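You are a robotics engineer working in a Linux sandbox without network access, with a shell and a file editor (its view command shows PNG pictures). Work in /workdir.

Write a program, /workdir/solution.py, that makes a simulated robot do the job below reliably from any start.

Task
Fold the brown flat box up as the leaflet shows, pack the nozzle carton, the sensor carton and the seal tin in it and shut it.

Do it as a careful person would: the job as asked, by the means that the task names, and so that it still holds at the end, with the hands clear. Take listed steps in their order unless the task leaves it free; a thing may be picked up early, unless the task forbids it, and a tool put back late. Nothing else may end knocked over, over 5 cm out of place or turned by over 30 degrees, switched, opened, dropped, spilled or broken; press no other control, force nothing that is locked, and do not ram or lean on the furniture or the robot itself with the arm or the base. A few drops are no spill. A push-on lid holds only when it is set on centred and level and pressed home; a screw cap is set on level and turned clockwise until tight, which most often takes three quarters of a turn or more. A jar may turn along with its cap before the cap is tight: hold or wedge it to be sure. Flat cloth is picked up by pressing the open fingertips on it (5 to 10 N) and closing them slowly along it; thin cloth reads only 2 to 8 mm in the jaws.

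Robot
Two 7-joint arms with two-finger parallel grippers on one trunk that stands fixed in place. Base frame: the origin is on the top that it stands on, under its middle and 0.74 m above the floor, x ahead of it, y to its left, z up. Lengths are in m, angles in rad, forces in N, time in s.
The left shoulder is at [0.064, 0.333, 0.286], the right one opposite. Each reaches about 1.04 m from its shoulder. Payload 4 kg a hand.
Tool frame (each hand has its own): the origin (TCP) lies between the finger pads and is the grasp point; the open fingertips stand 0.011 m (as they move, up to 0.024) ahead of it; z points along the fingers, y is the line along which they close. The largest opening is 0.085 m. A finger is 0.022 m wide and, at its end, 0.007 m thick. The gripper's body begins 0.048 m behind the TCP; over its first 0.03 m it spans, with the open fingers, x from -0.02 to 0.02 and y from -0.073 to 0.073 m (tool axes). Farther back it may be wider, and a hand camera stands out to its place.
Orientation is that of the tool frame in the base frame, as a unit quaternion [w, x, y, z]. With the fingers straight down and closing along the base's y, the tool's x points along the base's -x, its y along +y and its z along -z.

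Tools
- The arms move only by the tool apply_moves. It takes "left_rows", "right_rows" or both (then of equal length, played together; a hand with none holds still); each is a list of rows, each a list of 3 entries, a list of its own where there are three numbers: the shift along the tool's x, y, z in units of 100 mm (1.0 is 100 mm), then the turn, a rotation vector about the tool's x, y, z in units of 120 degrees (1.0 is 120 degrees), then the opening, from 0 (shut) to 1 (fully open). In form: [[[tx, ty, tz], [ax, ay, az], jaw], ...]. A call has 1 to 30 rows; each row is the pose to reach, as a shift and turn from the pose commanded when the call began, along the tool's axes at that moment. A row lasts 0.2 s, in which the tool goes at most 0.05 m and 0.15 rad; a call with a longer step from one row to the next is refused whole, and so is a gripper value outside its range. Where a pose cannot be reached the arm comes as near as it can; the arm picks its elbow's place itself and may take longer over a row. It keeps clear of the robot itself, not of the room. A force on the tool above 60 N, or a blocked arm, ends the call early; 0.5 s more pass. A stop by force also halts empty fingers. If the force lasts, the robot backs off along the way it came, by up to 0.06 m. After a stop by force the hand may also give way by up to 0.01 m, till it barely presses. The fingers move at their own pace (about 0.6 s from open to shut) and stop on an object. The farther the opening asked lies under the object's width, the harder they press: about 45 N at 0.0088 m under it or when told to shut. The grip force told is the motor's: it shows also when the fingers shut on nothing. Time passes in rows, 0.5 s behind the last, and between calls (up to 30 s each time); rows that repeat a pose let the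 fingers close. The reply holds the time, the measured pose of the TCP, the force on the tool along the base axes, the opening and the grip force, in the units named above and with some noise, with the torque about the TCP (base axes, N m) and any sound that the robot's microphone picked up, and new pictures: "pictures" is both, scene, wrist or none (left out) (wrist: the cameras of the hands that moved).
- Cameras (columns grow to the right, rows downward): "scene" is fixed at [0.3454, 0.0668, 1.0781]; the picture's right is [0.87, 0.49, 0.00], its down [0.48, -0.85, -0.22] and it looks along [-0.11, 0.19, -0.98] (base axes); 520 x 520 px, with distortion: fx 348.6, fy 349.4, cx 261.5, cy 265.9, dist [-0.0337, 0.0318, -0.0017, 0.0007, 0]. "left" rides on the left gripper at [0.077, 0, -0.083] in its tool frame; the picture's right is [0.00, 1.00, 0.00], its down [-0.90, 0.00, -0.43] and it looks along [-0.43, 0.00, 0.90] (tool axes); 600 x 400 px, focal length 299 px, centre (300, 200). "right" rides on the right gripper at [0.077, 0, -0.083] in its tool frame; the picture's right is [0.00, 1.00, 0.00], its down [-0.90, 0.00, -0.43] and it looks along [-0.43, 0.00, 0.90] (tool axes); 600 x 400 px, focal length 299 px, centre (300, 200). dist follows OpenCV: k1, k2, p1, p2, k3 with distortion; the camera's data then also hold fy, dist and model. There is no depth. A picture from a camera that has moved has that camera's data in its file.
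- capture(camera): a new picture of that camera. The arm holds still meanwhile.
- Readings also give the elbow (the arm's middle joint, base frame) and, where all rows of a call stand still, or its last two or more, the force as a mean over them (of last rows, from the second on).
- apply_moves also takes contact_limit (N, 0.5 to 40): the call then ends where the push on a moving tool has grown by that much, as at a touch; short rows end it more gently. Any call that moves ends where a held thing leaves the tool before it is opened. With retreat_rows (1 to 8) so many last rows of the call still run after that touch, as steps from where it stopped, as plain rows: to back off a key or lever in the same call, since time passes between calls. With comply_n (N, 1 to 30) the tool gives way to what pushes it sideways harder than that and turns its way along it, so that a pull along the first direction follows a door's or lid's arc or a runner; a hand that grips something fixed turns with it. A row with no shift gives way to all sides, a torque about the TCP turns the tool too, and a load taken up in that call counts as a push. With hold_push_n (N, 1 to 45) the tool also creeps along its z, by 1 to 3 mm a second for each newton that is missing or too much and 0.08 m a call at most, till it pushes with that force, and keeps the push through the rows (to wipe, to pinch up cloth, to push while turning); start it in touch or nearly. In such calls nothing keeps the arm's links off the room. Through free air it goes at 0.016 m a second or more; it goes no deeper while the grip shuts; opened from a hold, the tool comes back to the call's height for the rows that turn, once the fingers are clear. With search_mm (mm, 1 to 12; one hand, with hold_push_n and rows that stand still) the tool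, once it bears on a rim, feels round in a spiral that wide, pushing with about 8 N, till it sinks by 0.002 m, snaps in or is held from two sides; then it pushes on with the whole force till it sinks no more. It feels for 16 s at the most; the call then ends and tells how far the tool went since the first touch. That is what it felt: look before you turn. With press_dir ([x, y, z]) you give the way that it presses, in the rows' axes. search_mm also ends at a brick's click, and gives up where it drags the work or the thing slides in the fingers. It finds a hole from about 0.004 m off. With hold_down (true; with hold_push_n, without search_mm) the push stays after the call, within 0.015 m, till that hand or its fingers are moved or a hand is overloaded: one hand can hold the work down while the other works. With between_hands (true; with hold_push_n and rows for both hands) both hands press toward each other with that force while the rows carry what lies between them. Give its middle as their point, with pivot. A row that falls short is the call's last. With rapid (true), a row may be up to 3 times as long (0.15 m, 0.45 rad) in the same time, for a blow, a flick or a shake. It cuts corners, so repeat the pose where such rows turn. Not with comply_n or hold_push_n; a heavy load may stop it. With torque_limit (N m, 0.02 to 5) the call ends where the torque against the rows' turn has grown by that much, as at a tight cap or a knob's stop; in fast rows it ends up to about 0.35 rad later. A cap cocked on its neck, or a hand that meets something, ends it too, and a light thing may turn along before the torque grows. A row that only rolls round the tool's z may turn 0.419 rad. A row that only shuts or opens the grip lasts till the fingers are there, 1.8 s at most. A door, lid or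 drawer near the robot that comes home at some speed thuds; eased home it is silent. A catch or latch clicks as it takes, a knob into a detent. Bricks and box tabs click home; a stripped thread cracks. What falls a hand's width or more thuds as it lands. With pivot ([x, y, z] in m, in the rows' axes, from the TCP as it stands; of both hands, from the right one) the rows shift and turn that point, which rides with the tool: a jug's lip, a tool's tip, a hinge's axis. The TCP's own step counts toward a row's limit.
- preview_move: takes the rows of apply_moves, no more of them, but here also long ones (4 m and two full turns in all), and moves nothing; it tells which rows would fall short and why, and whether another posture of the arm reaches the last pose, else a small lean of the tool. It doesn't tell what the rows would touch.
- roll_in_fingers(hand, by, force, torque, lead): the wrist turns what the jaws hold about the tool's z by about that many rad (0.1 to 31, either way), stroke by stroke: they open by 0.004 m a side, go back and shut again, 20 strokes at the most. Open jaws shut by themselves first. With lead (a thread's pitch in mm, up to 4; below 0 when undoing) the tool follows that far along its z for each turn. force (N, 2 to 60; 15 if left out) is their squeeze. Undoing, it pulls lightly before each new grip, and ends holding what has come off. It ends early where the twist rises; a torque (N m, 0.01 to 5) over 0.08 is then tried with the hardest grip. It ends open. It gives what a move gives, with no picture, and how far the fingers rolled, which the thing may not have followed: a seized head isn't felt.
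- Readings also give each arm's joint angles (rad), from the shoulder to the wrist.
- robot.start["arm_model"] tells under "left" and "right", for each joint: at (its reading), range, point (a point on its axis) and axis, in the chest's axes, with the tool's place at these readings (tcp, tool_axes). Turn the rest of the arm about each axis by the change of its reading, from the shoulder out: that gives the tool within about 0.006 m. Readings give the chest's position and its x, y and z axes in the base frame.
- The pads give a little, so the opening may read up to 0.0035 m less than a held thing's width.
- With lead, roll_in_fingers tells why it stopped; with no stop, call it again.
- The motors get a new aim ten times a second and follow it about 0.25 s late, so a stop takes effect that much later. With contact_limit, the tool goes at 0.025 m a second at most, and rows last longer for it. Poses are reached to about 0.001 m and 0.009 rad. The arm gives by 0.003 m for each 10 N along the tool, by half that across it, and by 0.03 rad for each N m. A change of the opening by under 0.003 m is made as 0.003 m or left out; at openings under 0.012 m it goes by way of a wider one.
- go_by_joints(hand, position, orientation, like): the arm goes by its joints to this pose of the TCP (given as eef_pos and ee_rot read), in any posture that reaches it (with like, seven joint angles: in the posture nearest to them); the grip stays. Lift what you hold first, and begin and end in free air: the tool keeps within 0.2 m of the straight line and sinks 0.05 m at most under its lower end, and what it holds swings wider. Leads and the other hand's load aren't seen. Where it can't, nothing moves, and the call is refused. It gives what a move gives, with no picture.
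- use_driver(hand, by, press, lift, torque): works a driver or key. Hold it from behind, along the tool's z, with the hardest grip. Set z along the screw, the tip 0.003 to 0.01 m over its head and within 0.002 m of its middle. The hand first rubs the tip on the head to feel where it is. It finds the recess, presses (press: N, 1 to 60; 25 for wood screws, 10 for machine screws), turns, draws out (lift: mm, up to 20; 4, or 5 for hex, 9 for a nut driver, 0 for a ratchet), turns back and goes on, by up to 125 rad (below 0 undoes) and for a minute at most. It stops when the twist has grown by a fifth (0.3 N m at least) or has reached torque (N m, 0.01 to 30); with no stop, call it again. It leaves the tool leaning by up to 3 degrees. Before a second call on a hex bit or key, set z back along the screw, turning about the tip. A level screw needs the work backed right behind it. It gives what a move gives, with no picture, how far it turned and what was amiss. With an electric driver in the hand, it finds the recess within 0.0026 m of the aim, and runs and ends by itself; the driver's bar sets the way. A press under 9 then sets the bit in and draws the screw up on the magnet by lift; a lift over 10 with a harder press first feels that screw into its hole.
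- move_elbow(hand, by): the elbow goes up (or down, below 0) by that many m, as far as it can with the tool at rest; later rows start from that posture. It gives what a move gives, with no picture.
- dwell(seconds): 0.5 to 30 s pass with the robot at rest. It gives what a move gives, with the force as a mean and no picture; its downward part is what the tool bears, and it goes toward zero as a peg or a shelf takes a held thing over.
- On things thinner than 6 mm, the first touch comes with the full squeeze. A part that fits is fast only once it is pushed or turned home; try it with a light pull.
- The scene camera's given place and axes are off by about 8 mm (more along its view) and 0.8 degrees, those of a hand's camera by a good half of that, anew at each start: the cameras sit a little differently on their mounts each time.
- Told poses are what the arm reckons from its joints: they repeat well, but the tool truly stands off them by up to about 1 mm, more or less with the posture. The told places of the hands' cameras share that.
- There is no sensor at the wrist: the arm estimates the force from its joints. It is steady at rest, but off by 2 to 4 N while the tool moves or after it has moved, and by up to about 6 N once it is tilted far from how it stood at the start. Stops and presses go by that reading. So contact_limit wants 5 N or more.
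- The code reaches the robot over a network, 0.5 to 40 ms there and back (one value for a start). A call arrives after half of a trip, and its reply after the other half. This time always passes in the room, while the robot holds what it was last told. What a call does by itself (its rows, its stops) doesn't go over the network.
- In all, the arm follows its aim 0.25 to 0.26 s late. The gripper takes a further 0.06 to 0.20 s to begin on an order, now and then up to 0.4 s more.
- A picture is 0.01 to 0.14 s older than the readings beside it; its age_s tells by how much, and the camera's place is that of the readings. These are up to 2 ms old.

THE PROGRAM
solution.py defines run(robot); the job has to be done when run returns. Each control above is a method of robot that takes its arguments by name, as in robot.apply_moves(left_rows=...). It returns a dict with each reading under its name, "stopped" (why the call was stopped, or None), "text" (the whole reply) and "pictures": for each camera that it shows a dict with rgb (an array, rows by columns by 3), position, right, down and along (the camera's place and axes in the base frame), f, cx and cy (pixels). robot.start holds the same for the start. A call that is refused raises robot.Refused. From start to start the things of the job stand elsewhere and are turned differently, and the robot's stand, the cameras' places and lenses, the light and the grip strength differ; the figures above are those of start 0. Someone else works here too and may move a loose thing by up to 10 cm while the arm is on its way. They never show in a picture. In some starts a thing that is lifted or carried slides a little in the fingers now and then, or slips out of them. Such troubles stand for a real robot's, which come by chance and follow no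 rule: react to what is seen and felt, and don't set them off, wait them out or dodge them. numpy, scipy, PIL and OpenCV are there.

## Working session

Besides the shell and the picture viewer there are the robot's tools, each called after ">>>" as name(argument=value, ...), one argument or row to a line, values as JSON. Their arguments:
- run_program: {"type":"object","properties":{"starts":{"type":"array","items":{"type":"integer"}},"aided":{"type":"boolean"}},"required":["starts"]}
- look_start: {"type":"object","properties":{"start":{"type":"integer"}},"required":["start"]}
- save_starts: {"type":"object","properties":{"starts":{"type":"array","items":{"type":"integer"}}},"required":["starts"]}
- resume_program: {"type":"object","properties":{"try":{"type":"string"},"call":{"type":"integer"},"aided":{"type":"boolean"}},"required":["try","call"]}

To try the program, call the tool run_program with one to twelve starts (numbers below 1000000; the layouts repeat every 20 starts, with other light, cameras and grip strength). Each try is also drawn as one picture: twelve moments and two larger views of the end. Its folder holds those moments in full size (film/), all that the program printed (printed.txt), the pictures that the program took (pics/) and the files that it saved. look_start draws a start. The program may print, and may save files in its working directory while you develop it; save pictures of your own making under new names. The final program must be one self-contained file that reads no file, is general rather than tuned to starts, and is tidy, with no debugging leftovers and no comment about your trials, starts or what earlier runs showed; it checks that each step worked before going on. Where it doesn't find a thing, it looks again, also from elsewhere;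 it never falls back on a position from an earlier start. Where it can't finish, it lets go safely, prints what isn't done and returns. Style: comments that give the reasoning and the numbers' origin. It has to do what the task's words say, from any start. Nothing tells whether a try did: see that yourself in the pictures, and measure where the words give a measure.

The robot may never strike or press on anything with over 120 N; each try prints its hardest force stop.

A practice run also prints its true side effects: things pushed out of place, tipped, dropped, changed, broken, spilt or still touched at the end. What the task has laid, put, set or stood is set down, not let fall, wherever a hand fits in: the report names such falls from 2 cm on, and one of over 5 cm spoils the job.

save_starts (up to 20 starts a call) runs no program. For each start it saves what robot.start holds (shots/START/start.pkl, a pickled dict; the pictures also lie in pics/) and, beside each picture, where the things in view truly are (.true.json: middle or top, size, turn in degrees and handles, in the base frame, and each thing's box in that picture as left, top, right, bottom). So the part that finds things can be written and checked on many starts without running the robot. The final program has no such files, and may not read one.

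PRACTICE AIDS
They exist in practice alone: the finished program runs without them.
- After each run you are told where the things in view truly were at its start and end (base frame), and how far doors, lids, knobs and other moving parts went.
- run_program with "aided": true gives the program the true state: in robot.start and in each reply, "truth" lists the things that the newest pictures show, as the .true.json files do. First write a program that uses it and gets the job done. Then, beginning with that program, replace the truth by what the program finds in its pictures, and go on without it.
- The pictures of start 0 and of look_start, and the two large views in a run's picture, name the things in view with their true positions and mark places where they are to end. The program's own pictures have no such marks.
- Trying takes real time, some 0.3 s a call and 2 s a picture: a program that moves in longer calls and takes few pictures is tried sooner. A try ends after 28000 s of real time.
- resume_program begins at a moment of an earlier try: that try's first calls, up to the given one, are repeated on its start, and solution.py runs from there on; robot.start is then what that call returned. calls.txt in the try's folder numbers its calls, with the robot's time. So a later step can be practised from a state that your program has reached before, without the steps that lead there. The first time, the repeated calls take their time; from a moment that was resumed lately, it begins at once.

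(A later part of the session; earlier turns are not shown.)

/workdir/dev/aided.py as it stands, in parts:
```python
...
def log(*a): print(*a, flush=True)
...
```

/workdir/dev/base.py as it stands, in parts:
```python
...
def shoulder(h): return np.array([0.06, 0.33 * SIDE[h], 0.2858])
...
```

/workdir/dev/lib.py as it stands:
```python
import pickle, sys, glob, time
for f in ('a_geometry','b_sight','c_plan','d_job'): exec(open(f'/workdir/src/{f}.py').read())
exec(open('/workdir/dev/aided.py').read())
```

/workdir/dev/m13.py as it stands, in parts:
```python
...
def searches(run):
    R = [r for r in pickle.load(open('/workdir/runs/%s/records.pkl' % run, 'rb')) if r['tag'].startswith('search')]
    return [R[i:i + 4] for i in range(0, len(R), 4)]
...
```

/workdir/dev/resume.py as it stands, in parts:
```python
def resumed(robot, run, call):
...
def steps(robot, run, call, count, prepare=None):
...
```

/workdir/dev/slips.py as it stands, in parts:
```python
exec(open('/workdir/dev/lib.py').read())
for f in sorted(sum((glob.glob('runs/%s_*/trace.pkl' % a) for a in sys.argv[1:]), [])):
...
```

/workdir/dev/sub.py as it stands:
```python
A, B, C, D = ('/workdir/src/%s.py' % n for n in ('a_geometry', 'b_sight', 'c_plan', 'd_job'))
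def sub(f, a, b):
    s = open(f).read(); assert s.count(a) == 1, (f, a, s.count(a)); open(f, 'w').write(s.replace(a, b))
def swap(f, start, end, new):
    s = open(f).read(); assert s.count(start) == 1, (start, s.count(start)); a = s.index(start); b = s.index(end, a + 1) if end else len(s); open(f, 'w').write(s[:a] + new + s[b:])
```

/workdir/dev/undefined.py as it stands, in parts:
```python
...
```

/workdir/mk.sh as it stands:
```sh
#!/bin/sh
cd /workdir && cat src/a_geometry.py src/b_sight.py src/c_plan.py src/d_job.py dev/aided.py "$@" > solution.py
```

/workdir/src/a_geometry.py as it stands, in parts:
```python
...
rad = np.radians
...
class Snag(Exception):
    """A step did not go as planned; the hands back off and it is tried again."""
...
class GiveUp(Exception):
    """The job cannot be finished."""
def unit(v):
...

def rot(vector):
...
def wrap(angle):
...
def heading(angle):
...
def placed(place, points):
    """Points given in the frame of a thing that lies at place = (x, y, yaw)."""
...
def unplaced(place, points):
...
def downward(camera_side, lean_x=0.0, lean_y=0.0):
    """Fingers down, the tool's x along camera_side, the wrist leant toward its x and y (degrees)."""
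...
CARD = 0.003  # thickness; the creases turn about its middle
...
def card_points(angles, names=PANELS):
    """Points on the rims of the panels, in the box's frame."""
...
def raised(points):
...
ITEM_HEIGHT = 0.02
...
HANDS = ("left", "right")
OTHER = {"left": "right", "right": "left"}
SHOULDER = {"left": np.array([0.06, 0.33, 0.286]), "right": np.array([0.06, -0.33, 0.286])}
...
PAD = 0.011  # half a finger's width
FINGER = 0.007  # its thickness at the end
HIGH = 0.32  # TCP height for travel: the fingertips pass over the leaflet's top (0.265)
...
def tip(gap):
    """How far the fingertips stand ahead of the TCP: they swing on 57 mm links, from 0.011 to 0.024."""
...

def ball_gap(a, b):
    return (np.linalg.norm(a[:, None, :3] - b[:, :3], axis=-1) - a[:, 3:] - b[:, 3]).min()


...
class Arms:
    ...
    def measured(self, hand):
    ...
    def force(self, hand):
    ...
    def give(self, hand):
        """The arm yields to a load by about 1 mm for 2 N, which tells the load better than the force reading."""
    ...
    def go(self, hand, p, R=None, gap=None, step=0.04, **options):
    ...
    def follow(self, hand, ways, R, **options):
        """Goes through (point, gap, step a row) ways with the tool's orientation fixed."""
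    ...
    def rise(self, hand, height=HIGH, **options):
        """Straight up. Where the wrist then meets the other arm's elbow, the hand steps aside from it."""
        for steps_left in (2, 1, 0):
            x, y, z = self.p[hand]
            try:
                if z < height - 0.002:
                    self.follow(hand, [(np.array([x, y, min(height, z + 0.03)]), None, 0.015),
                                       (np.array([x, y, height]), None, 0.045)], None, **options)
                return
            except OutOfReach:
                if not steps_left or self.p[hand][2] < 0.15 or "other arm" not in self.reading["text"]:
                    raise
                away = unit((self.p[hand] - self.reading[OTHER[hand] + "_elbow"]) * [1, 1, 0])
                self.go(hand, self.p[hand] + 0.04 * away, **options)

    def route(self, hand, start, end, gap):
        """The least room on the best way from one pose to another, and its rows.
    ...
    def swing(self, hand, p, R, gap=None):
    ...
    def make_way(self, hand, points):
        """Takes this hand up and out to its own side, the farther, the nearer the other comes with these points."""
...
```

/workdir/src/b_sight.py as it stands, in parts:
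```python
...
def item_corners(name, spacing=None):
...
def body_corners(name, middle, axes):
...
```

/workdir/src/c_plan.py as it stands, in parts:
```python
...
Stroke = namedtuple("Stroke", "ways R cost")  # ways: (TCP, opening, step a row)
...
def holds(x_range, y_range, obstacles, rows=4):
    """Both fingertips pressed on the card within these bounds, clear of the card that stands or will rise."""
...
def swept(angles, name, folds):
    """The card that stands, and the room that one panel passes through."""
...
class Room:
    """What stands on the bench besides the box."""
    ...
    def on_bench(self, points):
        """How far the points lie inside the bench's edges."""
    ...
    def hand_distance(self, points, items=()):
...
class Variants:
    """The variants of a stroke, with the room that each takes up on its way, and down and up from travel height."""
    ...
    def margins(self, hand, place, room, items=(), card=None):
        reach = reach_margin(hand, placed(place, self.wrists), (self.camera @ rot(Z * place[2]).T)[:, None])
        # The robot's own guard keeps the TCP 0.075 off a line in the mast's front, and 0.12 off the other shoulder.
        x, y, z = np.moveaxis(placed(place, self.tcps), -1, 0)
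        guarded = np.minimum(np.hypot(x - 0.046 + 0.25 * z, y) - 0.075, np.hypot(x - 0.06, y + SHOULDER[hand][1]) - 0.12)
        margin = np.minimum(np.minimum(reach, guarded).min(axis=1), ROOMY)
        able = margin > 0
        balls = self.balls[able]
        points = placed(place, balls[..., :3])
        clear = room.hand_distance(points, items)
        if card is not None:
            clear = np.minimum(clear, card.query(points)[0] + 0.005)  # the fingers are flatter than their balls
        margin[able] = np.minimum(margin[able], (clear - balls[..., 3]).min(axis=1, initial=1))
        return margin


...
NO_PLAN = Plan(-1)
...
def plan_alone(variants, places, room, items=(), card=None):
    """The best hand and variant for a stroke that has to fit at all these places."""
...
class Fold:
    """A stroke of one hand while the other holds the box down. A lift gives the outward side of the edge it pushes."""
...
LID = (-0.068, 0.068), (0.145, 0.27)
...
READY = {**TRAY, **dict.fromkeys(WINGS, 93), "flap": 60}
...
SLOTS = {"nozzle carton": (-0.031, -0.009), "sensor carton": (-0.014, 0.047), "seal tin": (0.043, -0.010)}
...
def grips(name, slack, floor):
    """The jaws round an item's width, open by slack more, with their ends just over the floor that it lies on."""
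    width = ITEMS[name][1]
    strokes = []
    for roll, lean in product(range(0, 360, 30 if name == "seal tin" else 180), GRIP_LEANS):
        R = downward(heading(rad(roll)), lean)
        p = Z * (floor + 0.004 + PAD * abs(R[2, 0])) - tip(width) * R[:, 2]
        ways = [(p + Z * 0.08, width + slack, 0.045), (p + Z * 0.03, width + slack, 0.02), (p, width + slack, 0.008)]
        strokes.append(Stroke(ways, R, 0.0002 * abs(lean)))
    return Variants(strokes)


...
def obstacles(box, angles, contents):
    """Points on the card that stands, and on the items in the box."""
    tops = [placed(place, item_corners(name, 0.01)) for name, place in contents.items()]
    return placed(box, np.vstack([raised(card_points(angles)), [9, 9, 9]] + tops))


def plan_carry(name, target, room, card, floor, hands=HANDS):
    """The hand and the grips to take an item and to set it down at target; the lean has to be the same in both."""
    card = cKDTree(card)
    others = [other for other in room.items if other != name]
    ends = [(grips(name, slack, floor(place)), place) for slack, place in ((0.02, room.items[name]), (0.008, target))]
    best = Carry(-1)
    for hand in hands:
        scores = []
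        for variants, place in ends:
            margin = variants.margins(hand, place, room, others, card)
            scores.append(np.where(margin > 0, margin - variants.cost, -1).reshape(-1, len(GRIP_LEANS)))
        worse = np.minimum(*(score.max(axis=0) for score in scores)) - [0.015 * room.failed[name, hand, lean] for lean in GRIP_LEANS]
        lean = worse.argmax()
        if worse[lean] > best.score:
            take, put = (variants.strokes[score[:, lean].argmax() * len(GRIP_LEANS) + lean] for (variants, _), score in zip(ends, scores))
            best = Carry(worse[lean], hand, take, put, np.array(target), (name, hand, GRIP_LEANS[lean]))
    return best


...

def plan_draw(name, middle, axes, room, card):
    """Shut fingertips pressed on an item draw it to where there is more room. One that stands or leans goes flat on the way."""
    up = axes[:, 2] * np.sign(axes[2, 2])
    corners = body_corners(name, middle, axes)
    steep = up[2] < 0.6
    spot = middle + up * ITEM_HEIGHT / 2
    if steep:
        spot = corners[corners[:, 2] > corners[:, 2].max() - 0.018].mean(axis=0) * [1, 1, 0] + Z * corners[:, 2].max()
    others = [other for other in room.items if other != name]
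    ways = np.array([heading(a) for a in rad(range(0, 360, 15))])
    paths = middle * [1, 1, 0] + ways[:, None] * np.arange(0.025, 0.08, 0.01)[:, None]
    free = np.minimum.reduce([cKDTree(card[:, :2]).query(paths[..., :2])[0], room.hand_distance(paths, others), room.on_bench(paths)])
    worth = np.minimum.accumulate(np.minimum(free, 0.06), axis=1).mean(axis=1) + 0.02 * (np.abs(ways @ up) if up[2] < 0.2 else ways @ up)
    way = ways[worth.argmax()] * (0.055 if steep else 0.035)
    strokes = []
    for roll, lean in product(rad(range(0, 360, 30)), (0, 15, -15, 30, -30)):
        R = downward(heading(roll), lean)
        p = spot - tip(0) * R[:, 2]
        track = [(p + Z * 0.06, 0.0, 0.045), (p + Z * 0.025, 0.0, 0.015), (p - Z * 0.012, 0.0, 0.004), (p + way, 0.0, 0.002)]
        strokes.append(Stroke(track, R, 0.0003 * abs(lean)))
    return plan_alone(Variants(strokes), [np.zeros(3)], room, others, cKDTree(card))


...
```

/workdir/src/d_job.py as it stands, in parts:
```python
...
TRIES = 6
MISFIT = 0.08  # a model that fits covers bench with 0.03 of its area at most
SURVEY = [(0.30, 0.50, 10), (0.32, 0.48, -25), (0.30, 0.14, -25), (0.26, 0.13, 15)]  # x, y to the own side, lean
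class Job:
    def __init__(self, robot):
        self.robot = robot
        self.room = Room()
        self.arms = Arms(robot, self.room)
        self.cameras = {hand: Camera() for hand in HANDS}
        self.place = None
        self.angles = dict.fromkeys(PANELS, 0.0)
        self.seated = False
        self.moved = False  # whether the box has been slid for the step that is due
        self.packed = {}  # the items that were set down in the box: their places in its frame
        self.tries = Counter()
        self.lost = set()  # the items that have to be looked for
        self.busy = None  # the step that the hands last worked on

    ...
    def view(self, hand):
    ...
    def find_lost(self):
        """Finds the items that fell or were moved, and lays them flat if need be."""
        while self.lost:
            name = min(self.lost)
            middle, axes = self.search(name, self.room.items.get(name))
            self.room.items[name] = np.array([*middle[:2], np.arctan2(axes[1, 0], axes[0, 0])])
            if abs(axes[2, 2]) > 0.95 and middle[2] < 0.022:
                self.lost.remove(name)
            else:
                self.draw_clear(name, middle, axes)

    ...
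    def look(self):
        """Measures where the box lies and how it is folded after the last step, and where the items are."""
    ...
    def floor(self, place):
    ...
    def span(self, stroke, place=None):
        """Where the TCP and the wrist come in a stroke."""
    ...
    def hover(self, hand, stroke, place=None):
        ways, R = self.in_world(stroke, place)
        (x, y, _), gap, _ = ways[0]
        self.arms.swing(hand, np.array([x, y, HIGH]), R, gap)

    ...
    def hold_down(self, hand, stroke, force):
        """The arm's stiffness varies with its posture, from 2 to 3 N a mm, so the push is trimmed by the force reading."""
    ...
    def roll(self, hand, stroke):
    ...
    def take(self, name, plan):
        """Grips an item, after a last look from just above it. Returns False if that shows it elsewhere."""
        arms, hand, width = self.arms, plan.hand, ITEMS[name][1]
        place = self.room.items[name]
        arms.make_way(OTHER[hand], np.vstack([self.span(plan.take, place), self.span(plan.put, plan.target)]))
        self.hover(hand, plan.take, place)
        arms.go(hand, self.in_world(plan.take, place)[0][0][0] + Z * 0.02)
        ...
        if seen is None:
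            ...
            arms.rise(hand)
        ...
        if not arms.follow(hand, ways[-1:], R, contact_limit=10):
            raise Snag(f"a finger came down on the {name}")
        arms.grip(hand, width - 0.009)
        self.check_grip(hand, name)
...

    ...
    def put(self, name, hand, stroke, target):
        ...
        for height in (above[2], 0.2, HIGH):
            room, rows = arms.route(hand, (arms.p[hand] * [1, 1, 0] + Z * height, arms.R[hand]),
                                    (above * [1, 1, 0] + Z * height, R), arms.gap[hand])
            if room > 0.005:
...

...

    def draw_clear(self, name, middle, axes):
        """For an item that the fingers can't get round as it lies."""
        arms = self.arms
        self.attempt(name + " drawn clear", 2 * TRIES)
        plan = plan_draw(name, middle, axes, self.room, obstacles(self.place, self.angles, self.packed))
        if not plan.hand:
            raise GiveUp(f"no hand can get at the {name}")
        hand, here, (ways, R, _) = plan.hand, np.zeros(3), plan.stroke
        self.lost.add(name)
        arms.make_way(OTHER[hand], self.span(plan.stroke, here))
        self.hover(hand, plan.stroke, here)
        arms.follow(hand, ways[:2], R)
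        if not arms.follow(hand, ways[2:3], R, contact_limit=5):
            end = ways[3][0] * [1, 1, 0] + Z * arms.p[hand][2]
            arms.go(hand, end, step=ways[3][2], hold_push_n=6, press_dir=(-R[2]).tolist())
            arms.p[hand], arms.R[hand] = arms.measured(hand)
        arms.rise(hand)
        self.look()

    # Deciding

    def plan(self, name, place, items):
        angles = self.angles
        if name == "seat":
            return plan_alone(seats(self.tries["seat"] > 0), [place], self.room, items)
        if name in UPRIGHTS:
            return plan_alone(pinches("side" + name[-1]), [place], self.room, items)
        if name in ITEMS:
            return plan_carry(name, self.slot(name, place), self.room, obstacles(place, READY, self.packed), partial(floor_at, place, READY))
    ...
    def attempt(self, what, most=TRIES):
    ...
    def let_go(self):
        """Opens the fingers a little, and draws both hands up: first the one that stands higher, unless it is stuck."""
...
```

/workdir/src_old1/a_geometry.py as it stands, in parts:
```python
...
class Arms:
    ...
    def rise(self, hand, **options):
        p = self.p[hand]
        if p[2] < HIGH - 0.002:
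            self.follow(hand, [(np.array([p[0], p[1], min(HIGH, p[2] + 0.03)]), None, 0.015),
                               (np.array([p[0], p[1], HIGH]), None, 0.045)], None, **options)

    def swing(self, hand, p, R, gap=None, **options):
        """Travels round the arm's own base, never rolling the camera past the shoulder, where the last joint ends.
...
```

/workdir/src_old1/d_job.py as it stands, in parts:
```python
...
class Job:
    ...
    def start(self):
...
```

```bash
cd /workdir; sed -n 1,66p src/c_plan.py; sed -n 538,546p runs/077_start48/calls.txt | cut -c1-200
cat > /tmp/x.py <<'E'
def rel(job):
    v = job.view('right'); 
    t = v.raw[0] if v.raw else None
    for t in v.raw:
        if t['name'] == 'nozzle carton':
            pl = v.truth[0] if v.truth[0] is not None else job.place
            log('   item', (unplaced(pl, t['centre']) * 1000).round(), 'yaw %.0f' % np.degrees(wrap(2 * (rad(t['yaw']) - pl[2])) / 2), 'box', (pl * [1000, 1000, 57.3]).round())
            return np.array(t['centre'])
def run(robot):
    job = resumed(robot, '077_start48', 543); arms = job.arms
    job.let_go()
    name = 'nozzle carton'; spot = placed(job.place, [-0.029, -0.040, 0.023])
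    R = downward(rot(Z * job.place[2]) @ Y)
    holding = holds(*LID, swept(READY, 'flap', [60]))
    st = [Stroke([(np.array([-0.029, -0.04, 0.1]), 0, 0.045), (np.array([-0.029, -0.04, 0.047]), 0, 0.01), (np.array([-0.029, 0, 0.047]), 0, 0.01)], downward(heading(rad(a))), 0) for a in range(0, 360, 90)]
    plan = Fold(st, holding, card_points(READY, ['base'])).plan(job.place, job.room)
    log(plan.score, plan.hand, plan.stroke.R[:, 0])
    hand = plan.hand
    arms.make_way(hand, job.span(plan.hold)); job.hold_down(OTHER[hand], plan.hold, 28)
    job.hover(hand, plan.stroke); R = arms.R[hand]; way = rot(Z * job.place[2]) @ Y
    def rel():
        v = job.view(hand)
        for t in v.raw:
            if t['name'] == name:
                log('   item', (unplaced(job.place, t['centre']) * 1000).round(), 'yaw %.0f' % np.degrees(wrap(2 * (rad(t['yaw']) - job.place[2])) / 2), 'box', None if v.truth[0] is None else ((v.truth[0] - job.place) * [1000, 1000, 57.3]).round())
                return np.array(t['centre'])
    c = rel()
    for gap, depth, step, sign in ((0, 0.002, 0.003, 1), (0, 0.006, 0.003, 1), (0.012, 0.006, 0.003, -1), (0.012, 0.003, 0.02, 1), (0, 0.010, 0.003, -1)):
        p = c * [1, 1, 0] + Z * (0.023 + tip(gap)) - way * sign * 0.008
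        arms.follow(hand, [(p + Z * 0.05, gap, 0.045), (p + Z * 0.004, gap, 0.015), (p - Z * depth, gap, 0.003)], R)
        f0 = arms.force(hand)
        arms.go(hand, p - Z * depth + way * sign * 0.025, step=step)
        log(gap, depth, step, sign, f0, arms.force(hand), (arms.give(hand) * 1000).round(1))
        arms.rise(hand, 0.15); c = rel()
E
./mk.sh dev/resume.py /tmp/x.py
```

```text
# ---------------------------------------------------------------------------------------------
# Strokes: what a hand does to the card, in the box's frame. Each comes in many variants (spot,
# roll, lean), since the arm bases, the mast and the leaflet leave room for only some of them.
#
# A crease yields at about 0.1 N m and springs back to about 0.6 of the farthest fold, less
# 4 degrees; it takes a few seconds to settle. So a panel that is to stand is bent to 160.
# ---------------------------------------------------------------------------------------------

Stroke = namedtuple("Stroke", "ways R cost")  # ways: (TCP, opening, step a row)

BITE = 0.010  # the finger is first sent this far past a cut edge; the arm gives, and pushes with 10 to 20 N
BESIDE = 0.008  # it comes down this far from the edge
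PRESS = 0.009  # a pressing hand is sent this far under the card's face, for about 20 N
AT_EDGE = 4  # so many ways of a lift lead up to the push on the edge
WALL = 0.0492  # the walls' height, from crease to crease
RIM = WALL + CARD
HOLD_GAP = 0.06  # two fingertips this far apart keep the blank from turning
REACH = 0.2022  # from the back wall's crease to the flap's, with the lid straight


def fingertip_path(crease, outward, track, R):
    """TCP ways that lead the shut fingers' lower leading corner along (out from the crease, height, step)."""
    to_tcp = -tip(0) * R[:, 2] + R[:, 0] * np.sign(R[:, 0] @ outward) * PAD + Z * FINGER * abs(R[2, 1])
    ways = []
    for out, height, step in track:
        ways.append((crease * [1, 1, 0] + outward * out + Z * height + to_tcp if step > 0 else ways[-1][0], 0.0, step))
    return ways


def edge_track(length, bite):
    """Down beside a cut edge, and against it. Pressed on the bench, the finger's corner gets under the card's."""
    return [(length + BESIDE, 0.07, 0.045), (length + BESIDE, 0.008, 0.016), (length + BESIDE, -0.0035, 0.005),
            (length - bite, -0.0035, 0.004)]


def lift_track(length):
    """Flat card offers only its cut edge, and friction there carries it up. It falls back to about 25 degrees.

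    The finger may slip over the edge from 20 degrees on, so a short lift first makes room to get under it."""
    def arc(angles):
        bites = np.interp(angles, [20, 45], [BITE, 0.007])
        return [((length - bite) * np.cos(a), (length - bite / 2) * np.sin(a) - 0.002, 0.0055) for a, bite in zip(rad(angles), bites)]

    under = [(length + 0.007, 0.012, 0.008), (length + 0.007, -0.001, 0.008)] + [(length - BITE, -0.001, 0.005)] * 2
    return (edge_track(length, BITE) + arc([8, 16, 26]) + [(0, 0, REST)] + under + arc([8, 16, 24, 32, 40, 48, 56])
            + [(0.8 * length, 0.5 * length, 0.008), (length + 0.006, 0.25 * length, 0.008)])


def face_track(radius, angles):
    """Where the outer face of a panel lies, that far from its crease, at these folds."""
    return [(radius * np.cos(a) + CARD / 2 * np.sin(a), radius * np.sin(a) + CARD / 2 * (1 - np.cos(a)), 0.007)
            for a in rad(angles)]


def pushes(crease, outward, spots, track, cameras=(1, -1), leans=(0, 10, -10, 20, -20)):
    """The narrow side of the fingers leads: it is flat right down to the bench, which their back is not."""
    along = np.abs(np.cross(outward, Z))
    strokes = []
    for spot, camera, lean in product(spots, cameras, leans):
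        R = downward(outward * camera, 0, lean)
        strokes.append(Stroke(fingertip_path(crease + along * spot, outward, track, R), R, 0.0003 * abs(lean) + 0.03 * abs(spot)))
    return strokes


538 1147.3 s apply_moves
539 1147.3 s capture
540 1149.3 s apply_moves
541 1149.3 s capture
542 1151.9 s apply_moves
543 1151.9 s capture
544 1156.1 s apply_moves
545 1156.8 s apply_moves
546 1159.0 s apply_moves
```

>>> resume_program(
  try="077_start48",
  call=543,
  aided=true,
)

```text
start 48: the program crashed; ended at 1153 s after 1 calls; force stops 0; side effects: kit nozzles was dropped, not set down; nozzle carton was let fall 5 cm into its place; picture: runs/078_start48/film.png
truly, at the start (base frame, m): brown flat box middle [0.178, -0.04, 0.002], turned 150.0 degrees; brown flat box inside top [0.177, -0.042, 0.003], turned 150.0 degrees; sensor carton middle [0.241, -0.569, 0.01], turned -87.0 degrees; seal tin middle [0.009, 0.16, 0.01], turned -123.0 degrees; leaflet middle [0.482, -0.116, 0.133], turned -90.0 degrees; brown flat box left front ear middle [0.328, -0.003, 0.002], turned to -0.0 degrees (shut 90.0, open 0.0); brown flat box inner wall middle [0.259, 0.099, 0.002], turned to 0.0 degrees (shut 90.0, open 0.0); brown flat box wall top middle [0.246, 0.076, 0.002], turned to -0.0 degrees (shut 90.0, open 0.0); brown flat box front wall middle [0.232, 0.052, 0.002], turned to -0.0 degrees (shut 90.0, open 0.0); brown flat box left side middle [0.274, -0.096, 0.002], turned to 0.0 degrees (shut 90.0, open 0.0); brown flat box right front ear middle [0.136, 0.109, 0.002], turned to -0.0 degrees (shut 90.0, open 0.0); brown flat box left back ear middle [0.221, -0.187, 0.002], turned to 0.0 degrees (shut 90.0, open 0.0); brown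 flat box left lid wing middle [0.159, -0.273, 0.002], turned to 0.0 degrees (shut 90.0, open 0.0)
truly, at the end (base frame, m): brown flat box middle [0.201, 0.148, 0.002], turned -173.0 degrees; nozzle carton middle [0.226, 0.193, 0.013], turned 178.0 degrees; brown flat box inside top [0.201, 0.146, 0.003], turned -173.0 degrees; sensor carton middle [0.241, -0.569, 0.01], turned -87.0 degrees; seal tin middle [0.009, 0.16, 0.01], turned -123.0 degrees; brown flat box left back ear middle [0.268, 0.079, 0.025], turned to 93.5 degrees (shut 90.0, open 0.0); brown flat box left lid wing middle [0.306, -0.052, 0.021], turned to 95.3 degrees (shut 90.0, open 0.0); brown flat box right back ear middle [0.152, 0.066, 0.026], turned to 95.3 degrees (shut 90.0, open 0.0); brown flat box left side middle [0.287, 0.158, 0.026], turned to 91.1 degrees (shut 90.0, open 0.0); brown flat box back wall middle [0.214, 0.042, 0.002], turned to 0.6 degrees (shut 90.0, open 0.0); brown flat box lid middle [0.226, -0.058, 0.002], turned to -0.8 degrees (shut 90.0, open 0.0); brown flat box right lid wing middle [0.146, -0.071, 0.021], turned to 94.1 degrees (shut 90.0, open 0.0); brown flat box wall top middle [0.192, 0.226, 0.051], turned to 81.0 degrees (shut 90.0, open 0.0); brown flat box right side middle [0.115, 0.137, 0.026], turned to 90.1 degrees (shut 90.0, open 0.0); brown flat box lid flap middle [0.236, -0.142, 0.02], turned to 65.6 degrees (shut 90.0, open 0.0); leaflet middle [0.482, -0.116, 0.133], turned -90.0 degrees
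truly, parts that move: brown flat box left front ear turns from 90 (shut) to 0 (open) degrees: -0 at the start, -78.9 to 162.8 on the way, 89.6 at the end; brown flat box inner wall turns from 90 (shut) to 0 (open) degrees: 0 at the start, 0 to 108.8 on the way, 98 at the end; brown flat box wall top turns from 90 (shut) to 0 (open) degrees: -0 at the start, -0.1 to 94.9 on the way, 81 at the end; brown flat box front wall turns from 90 (shut) to 0 (open) degrees: -0 at the start, -0.1 to 89.9 on the way, 89.5 at the end; brown flat box left side turns from 90 (shut) to 0 (open) degrees: 0 at the start, 0 to 161 on the way, 91.1 at the end; brown flat box right front ear turns from 90 (shut) to 0 (open) degrees: -0 at the start, -77.1 to 159.3 on the way, 89.6 at the end; brown flat box left back ear turns from 90 (shut) to 0 (open) degrees: 0 at the start, -78.8 to 161.7 on the way, 93.5 at the end; brown flat box left lid wing turns from 90 (shut) to 0 (open) degrees: 0 at the start, 0 to 162.6 on the way, 95.3 at the end
Traceback (most recent call last):
  File "solution.py", line 2441, in run
    log(plan.score, plan.hand, plan.stroke.R[:, 0])
                               ^^^^^^^^^^^^^
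AttributeError: 'NoneType' object has no attribute 'R'
```

```bash
cd /workdir; cat > /tmp/e.py <<'E'
exec(open('/workdir/dev/sub.py').read())
sub(A, '''def ball_gap(a, b):''', '''def over(hand, p, height=HIGH):
    """The point at this height over p, or beside it: up there the robot's own guard keeps the TCP 0.11 off the other shoulder."""
    out = (p - SHOULDER[OTHER[hand]]) * [1, 1, 0]
    return p * [1, 1, 0] + Z * height + unit(out) * max(0.135 - np.linalg.norm(out), 0) * (height > 0.2)


def ball_gap(a, b):''')
sub(A, '''            x, y, z = self.p[hand]
            try:
                if z < height - 0.002:
                    self.follow(hand, [(np.array([x, y, min(height, z + 0.03)]), None, 0.015),
                                       (np.array([x, y, height]), None, 0.045)], None, **options)
                return''', '''            p = self.p[hand]
            try:
                if p[2] < height - 0.002:
                    ways = [(over(hand, p, min(height, p[2] + 0.03)), None, 0.015), (over(hand, p, height), None, 0.045)]
                    self.follow(hand, ways, None, **options)
                return''')
sub(C, '''        # The robot's own guard keeps the TCP 0.075 off a line in the mast's front, and 0.12 off the other shoulder.
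        x, y, z = np.moveaxis(placed(place, self.tcps), -1, 0)
        guarded = np.minimum(np.hypot(x - 0.046 + 0.25 * z, y) - 0.075, np.hypot(x - 0.06, y + SHOULDER[hand][1]) - 0.12)
''', '''        # The robot's own guard keeps the TCP 0.075 off a line in the mast's front, and the flange 0.125 off the other shoulder.
        x, y, z = np.moveaxis(placed(place, self.tcps), -1, 0)
        flanges = placed(place, (self.tcps + self.wrists) / 2) - SHOULDER[OTHER[hand]]
        guarded = np.minimum(np.hypot(x - 0.046 + 0.25 * z, y) - 0.075, np.linalg.norm(flanges[..., :2], axis=-1) - 0.125)
''')
sub(C, '''        ways = [(p + Z * 0.08, width + slack, 0.045), (p + Z * 0.03, width + slack, 0.02), (p, width + slack, 0.008)]''',
       '''        ways = [(p + Z * 0.08, width + slack, 0.045), (p + Z * 0.05, width + slack, 0.02), (p, width + slack, 0.008)]''')
sub(C, '''    """Points on the card that stands, and on the items in the box."""
    tops = [placed(place, item_corners(name, 0.01)) for name, place in contents.items()]
    return placed(box, np.vstack([raised(card_points(angles)), [9, 9, 9]] + tops))
''', '''    """Points on the card that stands and under it, where no finger gets from above, and on the items in the box."""
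    rims = raised(card_points(angles))
    items = [placed(place, item_corners(name, 0.01)) for name, place in contents.items()]
    return placed(box, np.vstack([rims * [1, 1, share] for share in (1, 0.8, 0.6, 0.4)] + items + [[9, 9, 9]]))


def takes(name, floor):
    """In the box there is little room beside an item."""
    return grips(name, 0.012 if floor else 0.02, floor)
''')
sub(C, '''    ends = [(grips(name, slack, floor(place)), place) for slack, place in ((0.02, room.items[name]), (0.008, target))]
''', '''    ends = (takes(name, floor(room.items[name])), room.items[name]), (grips(name, 0.008, floor(target)), target)
''')
swap(C, 'def plan_draw(', 'LENS = ', '''def tips_at(track, leans=(0, 15, -15, 30, -30)):
    """Shut fingertips led along (point, step a row), in any roll."""
    rolls = [(downward(heading(roll), lean), lean) for roll, lean in product(rad(range(0, 360, 30)), leans)]
    return [Stroke([(p - tip(0) * R[:, 2], 0.0, step) for p, step in track], R, 0.0003 * abs(lean)) for R, lean in rolls]


def plan_topple(name, middle, axes, room, card):
    """Fingertips pressed on an item that stands or leans draw it toward free room, and so lay it flat."""
    up = axes[:, 2] * np.sign(axes[2, 2])
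    corners = body_corners(name, middle, axes)
    steep = up[2] < 0.6
    spot = middle + up * ITEM_HEIGHT / 2
    if steep:
        spot = corners[corners[:, 2] > corners[:, 2].max() - 0.018].mean(axis=0) * [1, 1, 0] + Z * corners[:, 2].max()
    others = [other for other in room.items if other != name]
    ways = np.array([heading(a) for a in rad(range(0, 360, 15))])
    paths = middle * [1, 1, 0] + ways[:, None] * np.arange(0.025, 0.08, 0.01)[:, None]
    free = np.minimum.reduce([cKDTree(card[:, :2]).query(paths[..., :2])[0], room.hand_distance(paths, others), room.on_bench(paths)])
    worth = np.minimum.accumulate(np.minimum(free, 0.06), axis=1).mean(axis=1) + 0.02 * (np.abs(ways @ up) if up[2] < 0.2 else ways @ up)
    way = ways[worth.argmax()] * (0.055 if steep else 0.035)
    track = [(spot + Z * 0.06, 0.045), (spot + Z * 0.025, 0.015), (spot - Z * 0.012, 0.004), (spot + way, 0.002)]
    return plan_alone(Variants(tips_at(track)), [np.zeros(3)], room, others, cKDTree(card[card[:, 2] > spot[2] - 0.012]))


def astride(frame, pad, top, shift):
    """One finger slides down along a wall, with the other outside it, and pushes with its back."""
    strokes, gap = [], 0.07
    for side, lean in product((1, -1), (0, 15, -15, 30, -30)):
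        R = downward(heading(frame[2] + side * np.pi / 2), lean)
        p, off = placed(frame, [pad - gap / 2, 0, top + PAD * abs(R[2, 0])]) - tip(gap) * R[:, 2], 0.007 * heading(frame[2])
        ways = [(p + off + Z * 0.06, gap, 0.045), (p + off + Z * 0.004, gap, 0.01), (p + Z * 0.004, gap, 0.003),
                (p - Z * 0.012, gap, 0.003), (p + shift, gap, 0.003)]
        strokes.append(Stroke(ways, R, 0.0003 * abs(lean)))
    return strokes


def plan_push(name, place, top, square, room, card):
    """Pushes a flat item from behind to where it can be gripped. Square is the direction of the walls."""
    others = [other for other in room.items if other != name]
    outline = placed(place, item_corners(name, 0.004))
    card = card[card[:, 2] > top - 0.017]
    tree, footing = cKDTree(card), cKDTree(card[:, :2])

    def room_round(shift):
        points = outline + shift
        return min(footing.query(points[:, :2])[0].min(), room.hand_distance(points, others).min(), room.on_bench(points).min())

    @lru_cache(None)
    def worth(degrees, length):
        shift = length * heading(square + rad(degrees))
        if min(room_round(shift * f) for f in (1 / 3, 2 / 3, 1)) < min(room_round(0) - 0.002, 0.004):
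            return -1
        grip = max(takes(name, CARD).margins(hand, place + shift, room, others, tree).max() for hand in HANDS)
        return grip + min(room_round(shift), 0.05) / 2

    options = []
    for facing, aside in product(range(0, 360, 15), (0, 0.02, -0.02)):
        frame = (*placed((*place[:2], square + rad(facing)), aside * Y)[:2], square + rad(facing))
        item, walls = (points[np.abs(points[:, 1]) < width, 0] for points, width in
                       ((unplaced(frame, outline), PAD), (unplaced(frame, card), PAD + 0.003)))
        rear, wall = item.min(initial=1), walls[walls < 0].max(initial=-1) + CARD / 2
        if rear - wall < FINGER or rear > -0.012:
            continue
        # A finger that meets the item askew, or off its middle, turns it more than it moves it.
        doubt = 0.3 * abs(aside) + 0.012 * abs(np.sin(2 * (frame[2] - place[2]))) + 2 * max(FINGER + 0.004 - rear + wall, 0)
        options += [(worth((facing + veer) % 360, length) - doubt - 0.0004 * abs(veer), frame, rear, wall, length, rad(veer))
                    for veer, length in product((0, 30, -30), (0.02, 0.04))]
    for merit, frame, rear, wall, length, veer in sorted(options, reverse=True)[:60]:
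        shift = (length + 0.005) * heading(frame[2] + veer)
        if rear - wall > 0.035:
            spot = placed(frame, [rear - 0.018, 0, top])
            track = [(spot + Z * 0.06, 0.045), (spot + Z * 0.01, 0.015), (spot - Z * 0.009, 0.004), (spot + shift, 0.003)]
            strokes, others_card = tips_at(track), tree
        else:
            strokes = astride(frame, max(wall - 0.003, rear - FINGER - 0.005), top, shift)
            x, y, _ = unplaced(frame, card).T
            others_card = cKDTree(card[(np.abs(x - wall + 0.005) > 0.012) | (np.abs(y) > 0.04)])
        plan = plan_alone(Variants(strokes), [np.zeros(3)], room, others, others_card)
        if plan.hand and merit > -0.5:
            return plan
    return NO_PLAN


''')
sub(D, '''        (x, y, _), gap, _ = ways[0]
        self.arms.swing(hand, np.array([x, y, HIGH]), R, gap)''', '''        self.arms.swing(hand, over(hand, ways[0][0]), R, ways[0][1])''')
sub(D, '''            room, rows = arms.route(hand, (arms.p[hand] * [1, 1, 0] + Z * height, arms.R[hand]),
                                    (above * [1, 1, 0] + Z * height, R), arms.gap[hand])''',
 '''            room, rows = arms.route(hand, (over(hand, arms.p[hand], height), arms.R[hand]),
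                                    (over(hand, above, height), R), arms.gap[hand])''')
sub(D, '''            raise Snag(f"a finger came down on the {name}")
''', '''            self.cramped.add(name)
            raise Snag(f"a finger met something on its way down to the {name}")
''')
sub(D, '''        self.busy = None  # the step''', '''        self.cramped = set()  # those that the fingers did not get round
        self.busy = None  # the step''')
sub(D, '''            if abs(axes[2, 2]) > 0.95 and middle[2] < 0.022:
''', '''            if abs(axes[2, 2]) > FLAT and middle[2] < 0.022 and not (name in self.cramped and self.floor(middle)):
''')
sub(D, '''MISFIT = ''', '''FLAT = 0.95  # the cosine of the tilt up to which an item counts as lying flat
MISFIT = ''')
swap(D, '    def draw_clear(', '    # Deciding', '''    def draw_clear(self, name, middle, axes):
        """For an item that the fingers can't get round as it lies."""
        arms, card = self.arms, obstacles(self.place, self.angles, self.packed)
        self.attempt(name + " drawn clear", 2 * TRIES)
        flat = abs(axes[2, 2]) > FLAT
        plan = plan_push(name, self.room.items[name], middle[2] + ITEM_HEIGHT / 2, self.place[2], self.room, card) if flat else NO_PLAN
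        pressing = not plan.hand
        if pressing:
            plan = plan_topple(name, middle, axes, self.room, card)
        if not plan.hand:
            raise GiveUp(f"no hand can get at the {name}")
        hand, here, ((*above, down, (end, _, step)), R, _) = plan.hand, np.zeros(3), plan.stroke
        self.lost.add(name)
        self.cramped.discard(name)
        arms.make_way(OTHER[hand], self.span(plan.stroke, here))
        self.hover(hand, plan.stroke, here)
        arms.follow(hand, above[:1], R)
        touched = not arms.follow(hand, above[1:] + [down], R, contact_limit=6)
        end = end * [1, 1, 0] + Z * arms.p[hand][2]
        if pressing and touched:
            arms.go(hand, end, step=step, hold_push_n=6, press_dir=(-R[2]).tolist())
            arms.p[hand], arms.R[hand] = arms.measured(hand)
        elif not pressing:
            arms.go(hand, end, step=step, contact_limit=15)
        arms.rise(hand)
        self.look()

''')
E
python /tmp/e.py && python dev/undefined.py; cat > dev/p48.py <<'E'
exec(open('/workdir/dev/lib.py').read())
def state(run, n):
    R = pickle.load(open('runs/%s/records.pkl' % run,'rb'))
    r = [r for r in R if r['n'] >= n][0]
    room = Room(); room.leaflet, room.bench, room.items = r['leaflet'], r['bench'], dict(r['items'])
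    return r, room
def tell(plan, place):
    if not plan.hand: print('  none'); return
    R = plan.stroke.R
    print('  ', plan.hand, '%.0f' % (plan.score*1000), 'z', (rot(-Z*place[2]) @ R[:,2]).round(2), 'gap', plan.stroke.ways[0][1], [tuple((unplaced(place, p + tip(g) * R[:, 2])*1000).round().astype(int).tolist()) for p, g, _ in plan.stroke.ways[-2:]])
name='nozzle carton'
r, room = state('077_start48', 590); place = r['place']
card = obstacles(place, READY, {})
for nm, x, y, a in [(name,-25,-36,-10),(name,-29,-40,0),(name,-29,-49,0),(name,-45,-40,0),(name,-55,0,90),('sensor carton',0,-50,5),('seal tin',50,-40,0),('seal tin',0,-46,0), (name,-31,-20,0), (name,-31,-28,0)]:
    room.items = {nm: np.array([*placed(place, [x/1000,y/1000,0])[:2], place[2]+rad(a)])}
    slot = np.array([*placed(place, [*SLOTS[nm], 0])[:2], place[2]])
    t=time.time(); c = plan_carry(nm, slot, room, card, partial(floor_at, place, READY))
    plan = plan_push(nm, room.items[nm], 0.023, place[2], room, card)
    print(nm, x, y, a, 'carry %.0f' % (c.score*1000), '%.1fs' % (time.time()-t)); tell(plan, place)
r, room = state('077_start51', 620); place = r['place']
print(room.items[name]); plan = plan_push(name, room.items[name], 0.02, place[2], room, obstacles(place, r['angles'], {})); tell(plan, np.zeros(3))
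# slot margins in the runs
for f in sorted(glob.glob('runs/077_*/records.pkl')):
    R = pickle.load(open(f,'rb')); out = []; seen = set()
    for r in R:
        nxt = [n for n in SLOTS if n not in r['packed']]
        if r['tag'] == 'carry' and r['angles']['flap'] > 40 and nxt and nxt[0] not in seen and nxt[0] in r['items']:
            nm = nxt[0]; seen.add(nm); place = r['place']
            room = Room(); room.leaflet, room.bench, room.items = r['leaflet'], r['bench'], dict(r['items'])
            c = plan_carry(nm, np.array([*placed(place, [*SLOTS[nm], 0])[:2], place[2]]), room, obstacles(place, READY, r['packed']), partial(floor_at, place, READY))
            out.append('%s %.0f' % (nm[:4], c.score*1000))
    print(f[5:16], out, re.findall(r'(?:NOZZ|SENS|SEAL)\(.*?\)', open(f.replace('records.pkl','printed.txt')).read())[-3:])
E
python dev/p48.py
```

```text
undefined []
unused ['_', 'run', '__init__'] []
long lines 19 2301
nozzle carton -25 -36 -10 carry -1000 0.5s
   right 19 z [ 0.  0. -1.] gap 0.07 [(-43, -104, 11), (-31, -60, 23)]
nozzle carton -29 -40 0 carry -1000 0.4s
   right 19 z [ 0.  0. -1.] gap 0.07 [(-29, -109, 11), (-29, -64, 23)]
nozzle carton -29 -49 0 carry -1000 0.3s
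   left 8 z [ 0.07 -0.25 -0.97] gap 0.07 [(-114, -72, 14), (-83, -40, 26)]
nozzle carton -45 -40 0 carry -1000 0.2s
   right 17 z [ 0.  0. -1.] gap 0.07 [(-45, -109, 11), (-45, -64, 23)]
nozzle carton -55 0 90 carry -1000 0.3s
   left 20 z [ 0.  0. -1.] gap 0.07 [(-123, 0, 11), (-78, 0, 23)]
sensor carton 0 -50 5 carry -1000 0.3s
   right 11 z [ 0.  0. -1.] gap 0.07 [(20, -112, 11), (20, -67, 23)]
seal tin 50 -40 0 carry -2 0.9s
   right -1 z [-0.18 -0.18 -0.97] gap 0.07 [(101, -91, 14), (69, -59, 26)]
seal tin 0 -46 0 carry 17 1.9s
   right 19 z [ 0.  0. -1.] gap 0.07 [(-37, -108, 11), (-26, -64, 23)]
nozzle carton -31 -20 0 carry 4 0.6s
   right 12 z [ 0.  0. -1.] gap 0.07 [(-108, -65, 11), (-70, -42, 23)]
nozzle carton -31 -28 0 carry -1 0.6s
   right 20 z [ 0.  0. -1.] gap 0.07 [(-31, -97, 11), (-31, -52, 23)]
[ 0.0492 -0.2265  2.6704]
   left -4 z [-0.25 -0.43 -0.87] gap 0.0 [(29, -262, 11), (51, -223, 20)]
077_start40 ['nozz 15', 'sens 6', 'seal 11'] ['NOZZ(l15)', 'SENS(l6)', 'SEAL(l11)']
077_start41 ['nozz 9', 'sens 6', 'seal 15'] ['NOZZ(r11)', 'SENS(r6)', 'SEAL(l15)']
077_start42 ['nozz 2', 'sens -1', 'seal 15'] ['NOZZ(r2)', 'SENS(l-1)', 'SEAL(l15)']
077_start43 ['nozz 12', 'sens 2', 'seal 15'] ['SENS(r4)', 'SENS(r4)', 'SEAL(r15)']
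077_start45 ['nozz 12', 'sens 1', 'seal -2'] ['NOZZ(l12)', 'SENS(l1)', 'SEAL(l-2)']
077_start48 ['nozz -6'] ['NOZZ(l-1)', 'NOZZ(l-1)', 'NOZZ(r-1)']
077_start50 ['nozz 12', 'sens 6', 'seal 10'] ['NOZZ(r12)', 'SENS(r6)', 'SEAL(r10)']
077_start51 [] []
077_start52 ['nozz -1', 'sens 4', 'seal 1'] ['SENS(r4)', 'SEAL(r3)', 'SEAL(r1)']
077_start53 ['nozz 15', 'sens 6', 'seal 15'] ['NOZZ(l15)', 'SENS(l6)', 'SEAL(l15)']
077_start55 ['nozz 15', 'sens 6', 'seal 15'] ['NOZZ(l15)', 'SENS(l6)', 'SEAL(r15)']
077_start56 ['nozz -3', 'sens 4', 'seal 11'] ['NOZZ(r-3)', 'SENS(r4)', 'SEAL(r11)']
```

```bash
cd /workdir; tail -1 runs/077_start51/calls.txt; cat > /tmp/x.py <<'E'
def run(robot):
    if abs(robot.start['time'] - 1152) < 3:
        steps(robot, '077_start48', 543, 3, lambda job: job.lost.add('nozzle carton'))
    else:
        steps(robot, '077_start51', 626, 4)
E
./mk.sh dev/resume.py /tmp/x.py
```

```text
627 1260.4 s capture
```

>>> resume_program(
  try="077_start48",
  call=543,
  aided=true,
)

```text
start 48: the program ran to its end; ended at 1309 s after 93 calls; force stops 0; side effects: none; picture: runs/079_start48/film.png
truly, at the start (base frame, m): brown flat box middle [0.178, -0.04, 0.002], turned 150.0 degrees; brown flat box inside top [0.177, -0.042, 0.003], turned 150.0 degrees; sensor carton middle [0.241, -0.569, 0.01], turned -87.0 degrees; seal tin middle [0.009, 0.16, 0.01], turned -123.0 degrees; leaflet middle [0.482, -0.116, 0.133], turned -90.0 degrees; brown flat box left front ear middle [0.328, -0.003, 0.002], turned to -0.0 degrees (shut 90.0, open 0.0); brown flat box inner wall middle [0.259, 0.099, 0.002], turned to 0.0 degrees (shut 90.0, open 0.0); brown flat box wall top middle [0.246, 0.076, 0.002], turned to -0.0 degrees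 (shut 90.0, open 0.0); brown flat box front wall middle [0.232, 0.052, 0.002], turned to -0.0 degrees (shut 90.0, open 0.0); brown flat box left side middle [0.274, -0.096, 0.002], turned to 0.0 degrees (shut 90.0, open 0.0); brown flat box right front ear middle [0.136, 0.109, 0.002], turned to -0.0 degrees (shut 90.0, open 0.0); brown flat box left back ear middle [0.221, -0.187, 0.002], turned to 0.0 degrees (shut 90.0, open 0.0); brown flat box left lid wing middle [0.159, -0.273, 0.002], turned to 0.0 degrees (shut 90.0, open 0.0)
truly, at the end (base frame, m): brown flat box middle [0.2, 0.147, 0.002], turned -173.0 degrees; nozzle carton middle [0.227, 0.162, 0.013], turned 7.0 degrees; brown flat box inside top [0.2, 0.146, 0.003], turned -173.0 degrees; sensor carton middle [0.218, 0.104, 0.013], turned -174.0 degrees; seal tin middle [0.009, 0.16, 0.01], turned -123.0 degrees; brown flat box wall top middle [0.191, 0.225, 0.051], turned to 81.2 degrees (shut 90.0, open 0.0); brown flat box left side middle [0.285, 0.157, 0.026], turned to 91.1 degrees (shut 90.0, open 0.0); brown flat box inner wall middle [0.191, 0.222, 0.027], turned to 97.9 degrees (shut 90.0, open 0.0); brown flat box left back ear middle [0.267, 0.078, 0.025], turned to 93.5 degrees (shut 90.0, open 0.0); brown flat box front wall middle [0.19, 0.229, 0.026], turned to 89.5 degrees (shut 90.0, open 0.0); brown flat box right side middle [0.114, 0.137, 0.026], turned to 90.1 degrees (shut 90.0, open 0.0); brown flat box right back ear middle [0.15, 0.065, 0.026], turned to 95.3 degrees (shut 90.0, open 0.0); brown flat box back wall middle [0.212, 0.042, 0.002], turned to 0.0 degrees (shut 90.0, open 0.0); brown flat box left lid wing middle [0.304, -0.052, 0.02], turned to 95.3 degrees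 (shut 90.0, open 0.0); brown flat box lid middle [0.223, -0.059, 0.002], turned to -0.0 degrees (shut 90.0, open 0.0); brown flat box right lid wing middle [0.144, -0.071, 0.02], turned to 94.1 degrees (shut 90.0, open 0.0)
truly, parts that move: brown flat box left front ear turns from 90 (shut) to 0 (open) degrees: -0 at the start, -0 to -0 on the way, -0 at the end; brown flat box inner wall turns from 90 (shut) to 0 (open) degrees: 0 at the start, 0 to 98 on the way, 97.9 at the end; brown flat box wall top turns from 90 (shut) to 0 (open) degrees: -0 at the start, -0 to 81.2 on the way, 81.2 at the end; brown flat box front wall turns from 90 (shut) to 0 (open) degrees: -0 at the start, -0 to 89.5 on the way, 89.5 at the end; brown flat box left side turns from 90 (shut) to 0 (open) degrees: 0 at the start, 0 to 91.1 on the way, 91.1 at the end; brown flat box right front ear turns from 90 (shut) to 0 (open) degrees: -0 at the start, -0 to -0 on the way, -0 at the end; brown flat box left back ear turns from 90 (shut) to 0 (open) degrees: 0 at the start, 0 to 93.5 on the way, 93.5 at the end; brown flat box left lid wing turns from 90 (shut) to 0 (open) degrees: 0 at the start, 0 to 95.3 on the way, 95.3 at the end
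 #553 found nozz at[-30 -40 12] tilt0 true tilt0 err[ 0 0 -1]
#567 DRAW 
 #581 found nozz at[-24 -25 11] tilt0 true tilt0 err[-3 -1 -1]
#608 NOZZ(r4) 
#636 SENS(r6) 
left [['seal tin'], ['back'], ['lid']]
```

>>> resume_program(
  try="077_start51",
  call=626,
  aided=true,
)

```text
start 51: the program ran to its end; ended at 1444 s after 103 calls; force stops 0; side effects: none; picture: runs/080_start51/film.png
truly, at the start (base frame, m): brown flat box middle [0.035, 0.154, 0.002], turned -5.0 degrees; nozzle carton middle [0.051, -0.226, 0.01], turned -27.0 degrees; brown flat box inside top [0.035, 0.155, 0.003], turned -5.0 degrees; sensor carton middle [-0.014, 0.645, 0.01], turned -22.0 degrees; seal tin middle [0.103, -0.123, 0.01], turned 84.0 degrees; brown flat box right front ear middle [0.137, 0.037, 0.002], turned to -0.0 degrees (shut 90.0, open 0.0); brown flat box right side middle [0.146, 0.144, 0.002], turned to 0.0 degrees (shut 90.0, open 0.0); brown flat box right back ear middle [0.155, 0.249, 0.002], turned to 0.0 degrees (shut 90.0, open 0.0)
truly, at the end (base frame, m): brown flat box middle [0.144, -0.023, 0.002], turned 1.0 degrees; nozzle carton middle [0.106, -0.034, 0.013], turned -180.0 degrees; brown flat box inside top [0.144, -0.021, 0.003], turned 1.0 degrees; sensor carton middle [0.128, 0.023, 0.013], turned -179.0 degrees; seal tin middle [0.186, -0.034, 0.013], turned 114.0 degrees; brown flat box wall top middle [0.144, -0.102, 0.051], turned to 81.5 degrees (shut 90.0, open 0.0); brown flat box right side middle [0.229, -0.022, 0.026], turned to 91.5 degrees (shut 90.0, open 0.0); brown flat box inner wall middle [0.144, -0.098, 0.027], turned to 97.6 degrees (shut 90.0, open 0.0); brown flat box front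 wall middle [0.144, -0.105, 0.026], turned to 89.5 degrees (shut 90.0, open 0.0); brown flat box right back ear middle [0.201, 0.053, 0.025], turned to 95.4 degrees (shut 90.0, open 0.0); brown flat box left side middle [0.058, -0.024, 0.026], turned to 91.5 degrees (shut 90.0, open 0.0); brown flat box left back ear middle [0.084, 0.052, 0.025], turned to 95.0 degrees (shut 90.0, open 0.0); brown flat box back wall middle [0.143, 0.083, 0.002], turned to 0.1 degrees (shut 90.0, open 0.0); brown flat box right lid wing middle [0.223, 0.188, 0.02], turned to 92.7 degrees (shut 90.0, open 0.0); brown flat box lid middle [0.142, 0.184, 0.002], turned to -0.1 degrees (shut 90.0, open 0.0); brown flat box left lid wing middle [0.061, 0.186, 0.02], turned to 95.4 degrees (shut 90.0, open 0.0)
truly, parts that move: brown flat box right front ear turns from 90 (shut) to 0 (open) degrees: -0 at the start, -78.8 to 157.1 on the way, 89.6 at the end; brown flat box right side turns from 90 (shut) to 0 (open) degrees: 0 at the start, 0 to 161.3 on the way, 91.5 at the end; brown flat box right back ear turns from 90 (shut) to 0 (open) degrees: 0 at the start, -78.8 to 163.5 on the way, 95.4 at the end; brown flat box lid flap turns from 90 (shut) to 0 (open) degrees: 0 at the start, 0 to 117 on the way, 66.3 at the end; brown flat box lid turns from 90 (shut) to 0 (open) degrees: 0 at the start, -0.9 to 0.2 on the way, -0.1 at the end; brown flat box front wall turns from 90 (shut) to 0 (open) degrees: -0 at the start, -0 to 89.9 on the way, 89.5 at the end; brown flat box wall top turns from 90 (shut) to 0 (open) degrees: -0 at the start, -0 to 86.3 on the way, 81.5 at the end; brown flat box inner wall turns from 90 (shut) to 0 (open) degrees: 0 at the start, 0 to 108.6 on the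 way, 97.6 at the end
SNAG the box has been moved
#646 wing-(r8) shift[5 -1 1] w-=95 
#676 NOZZ(l-0) 
#695 SENS(l6) 
#729 SEAL(l15) 
left [['back'], ['lid']]
```

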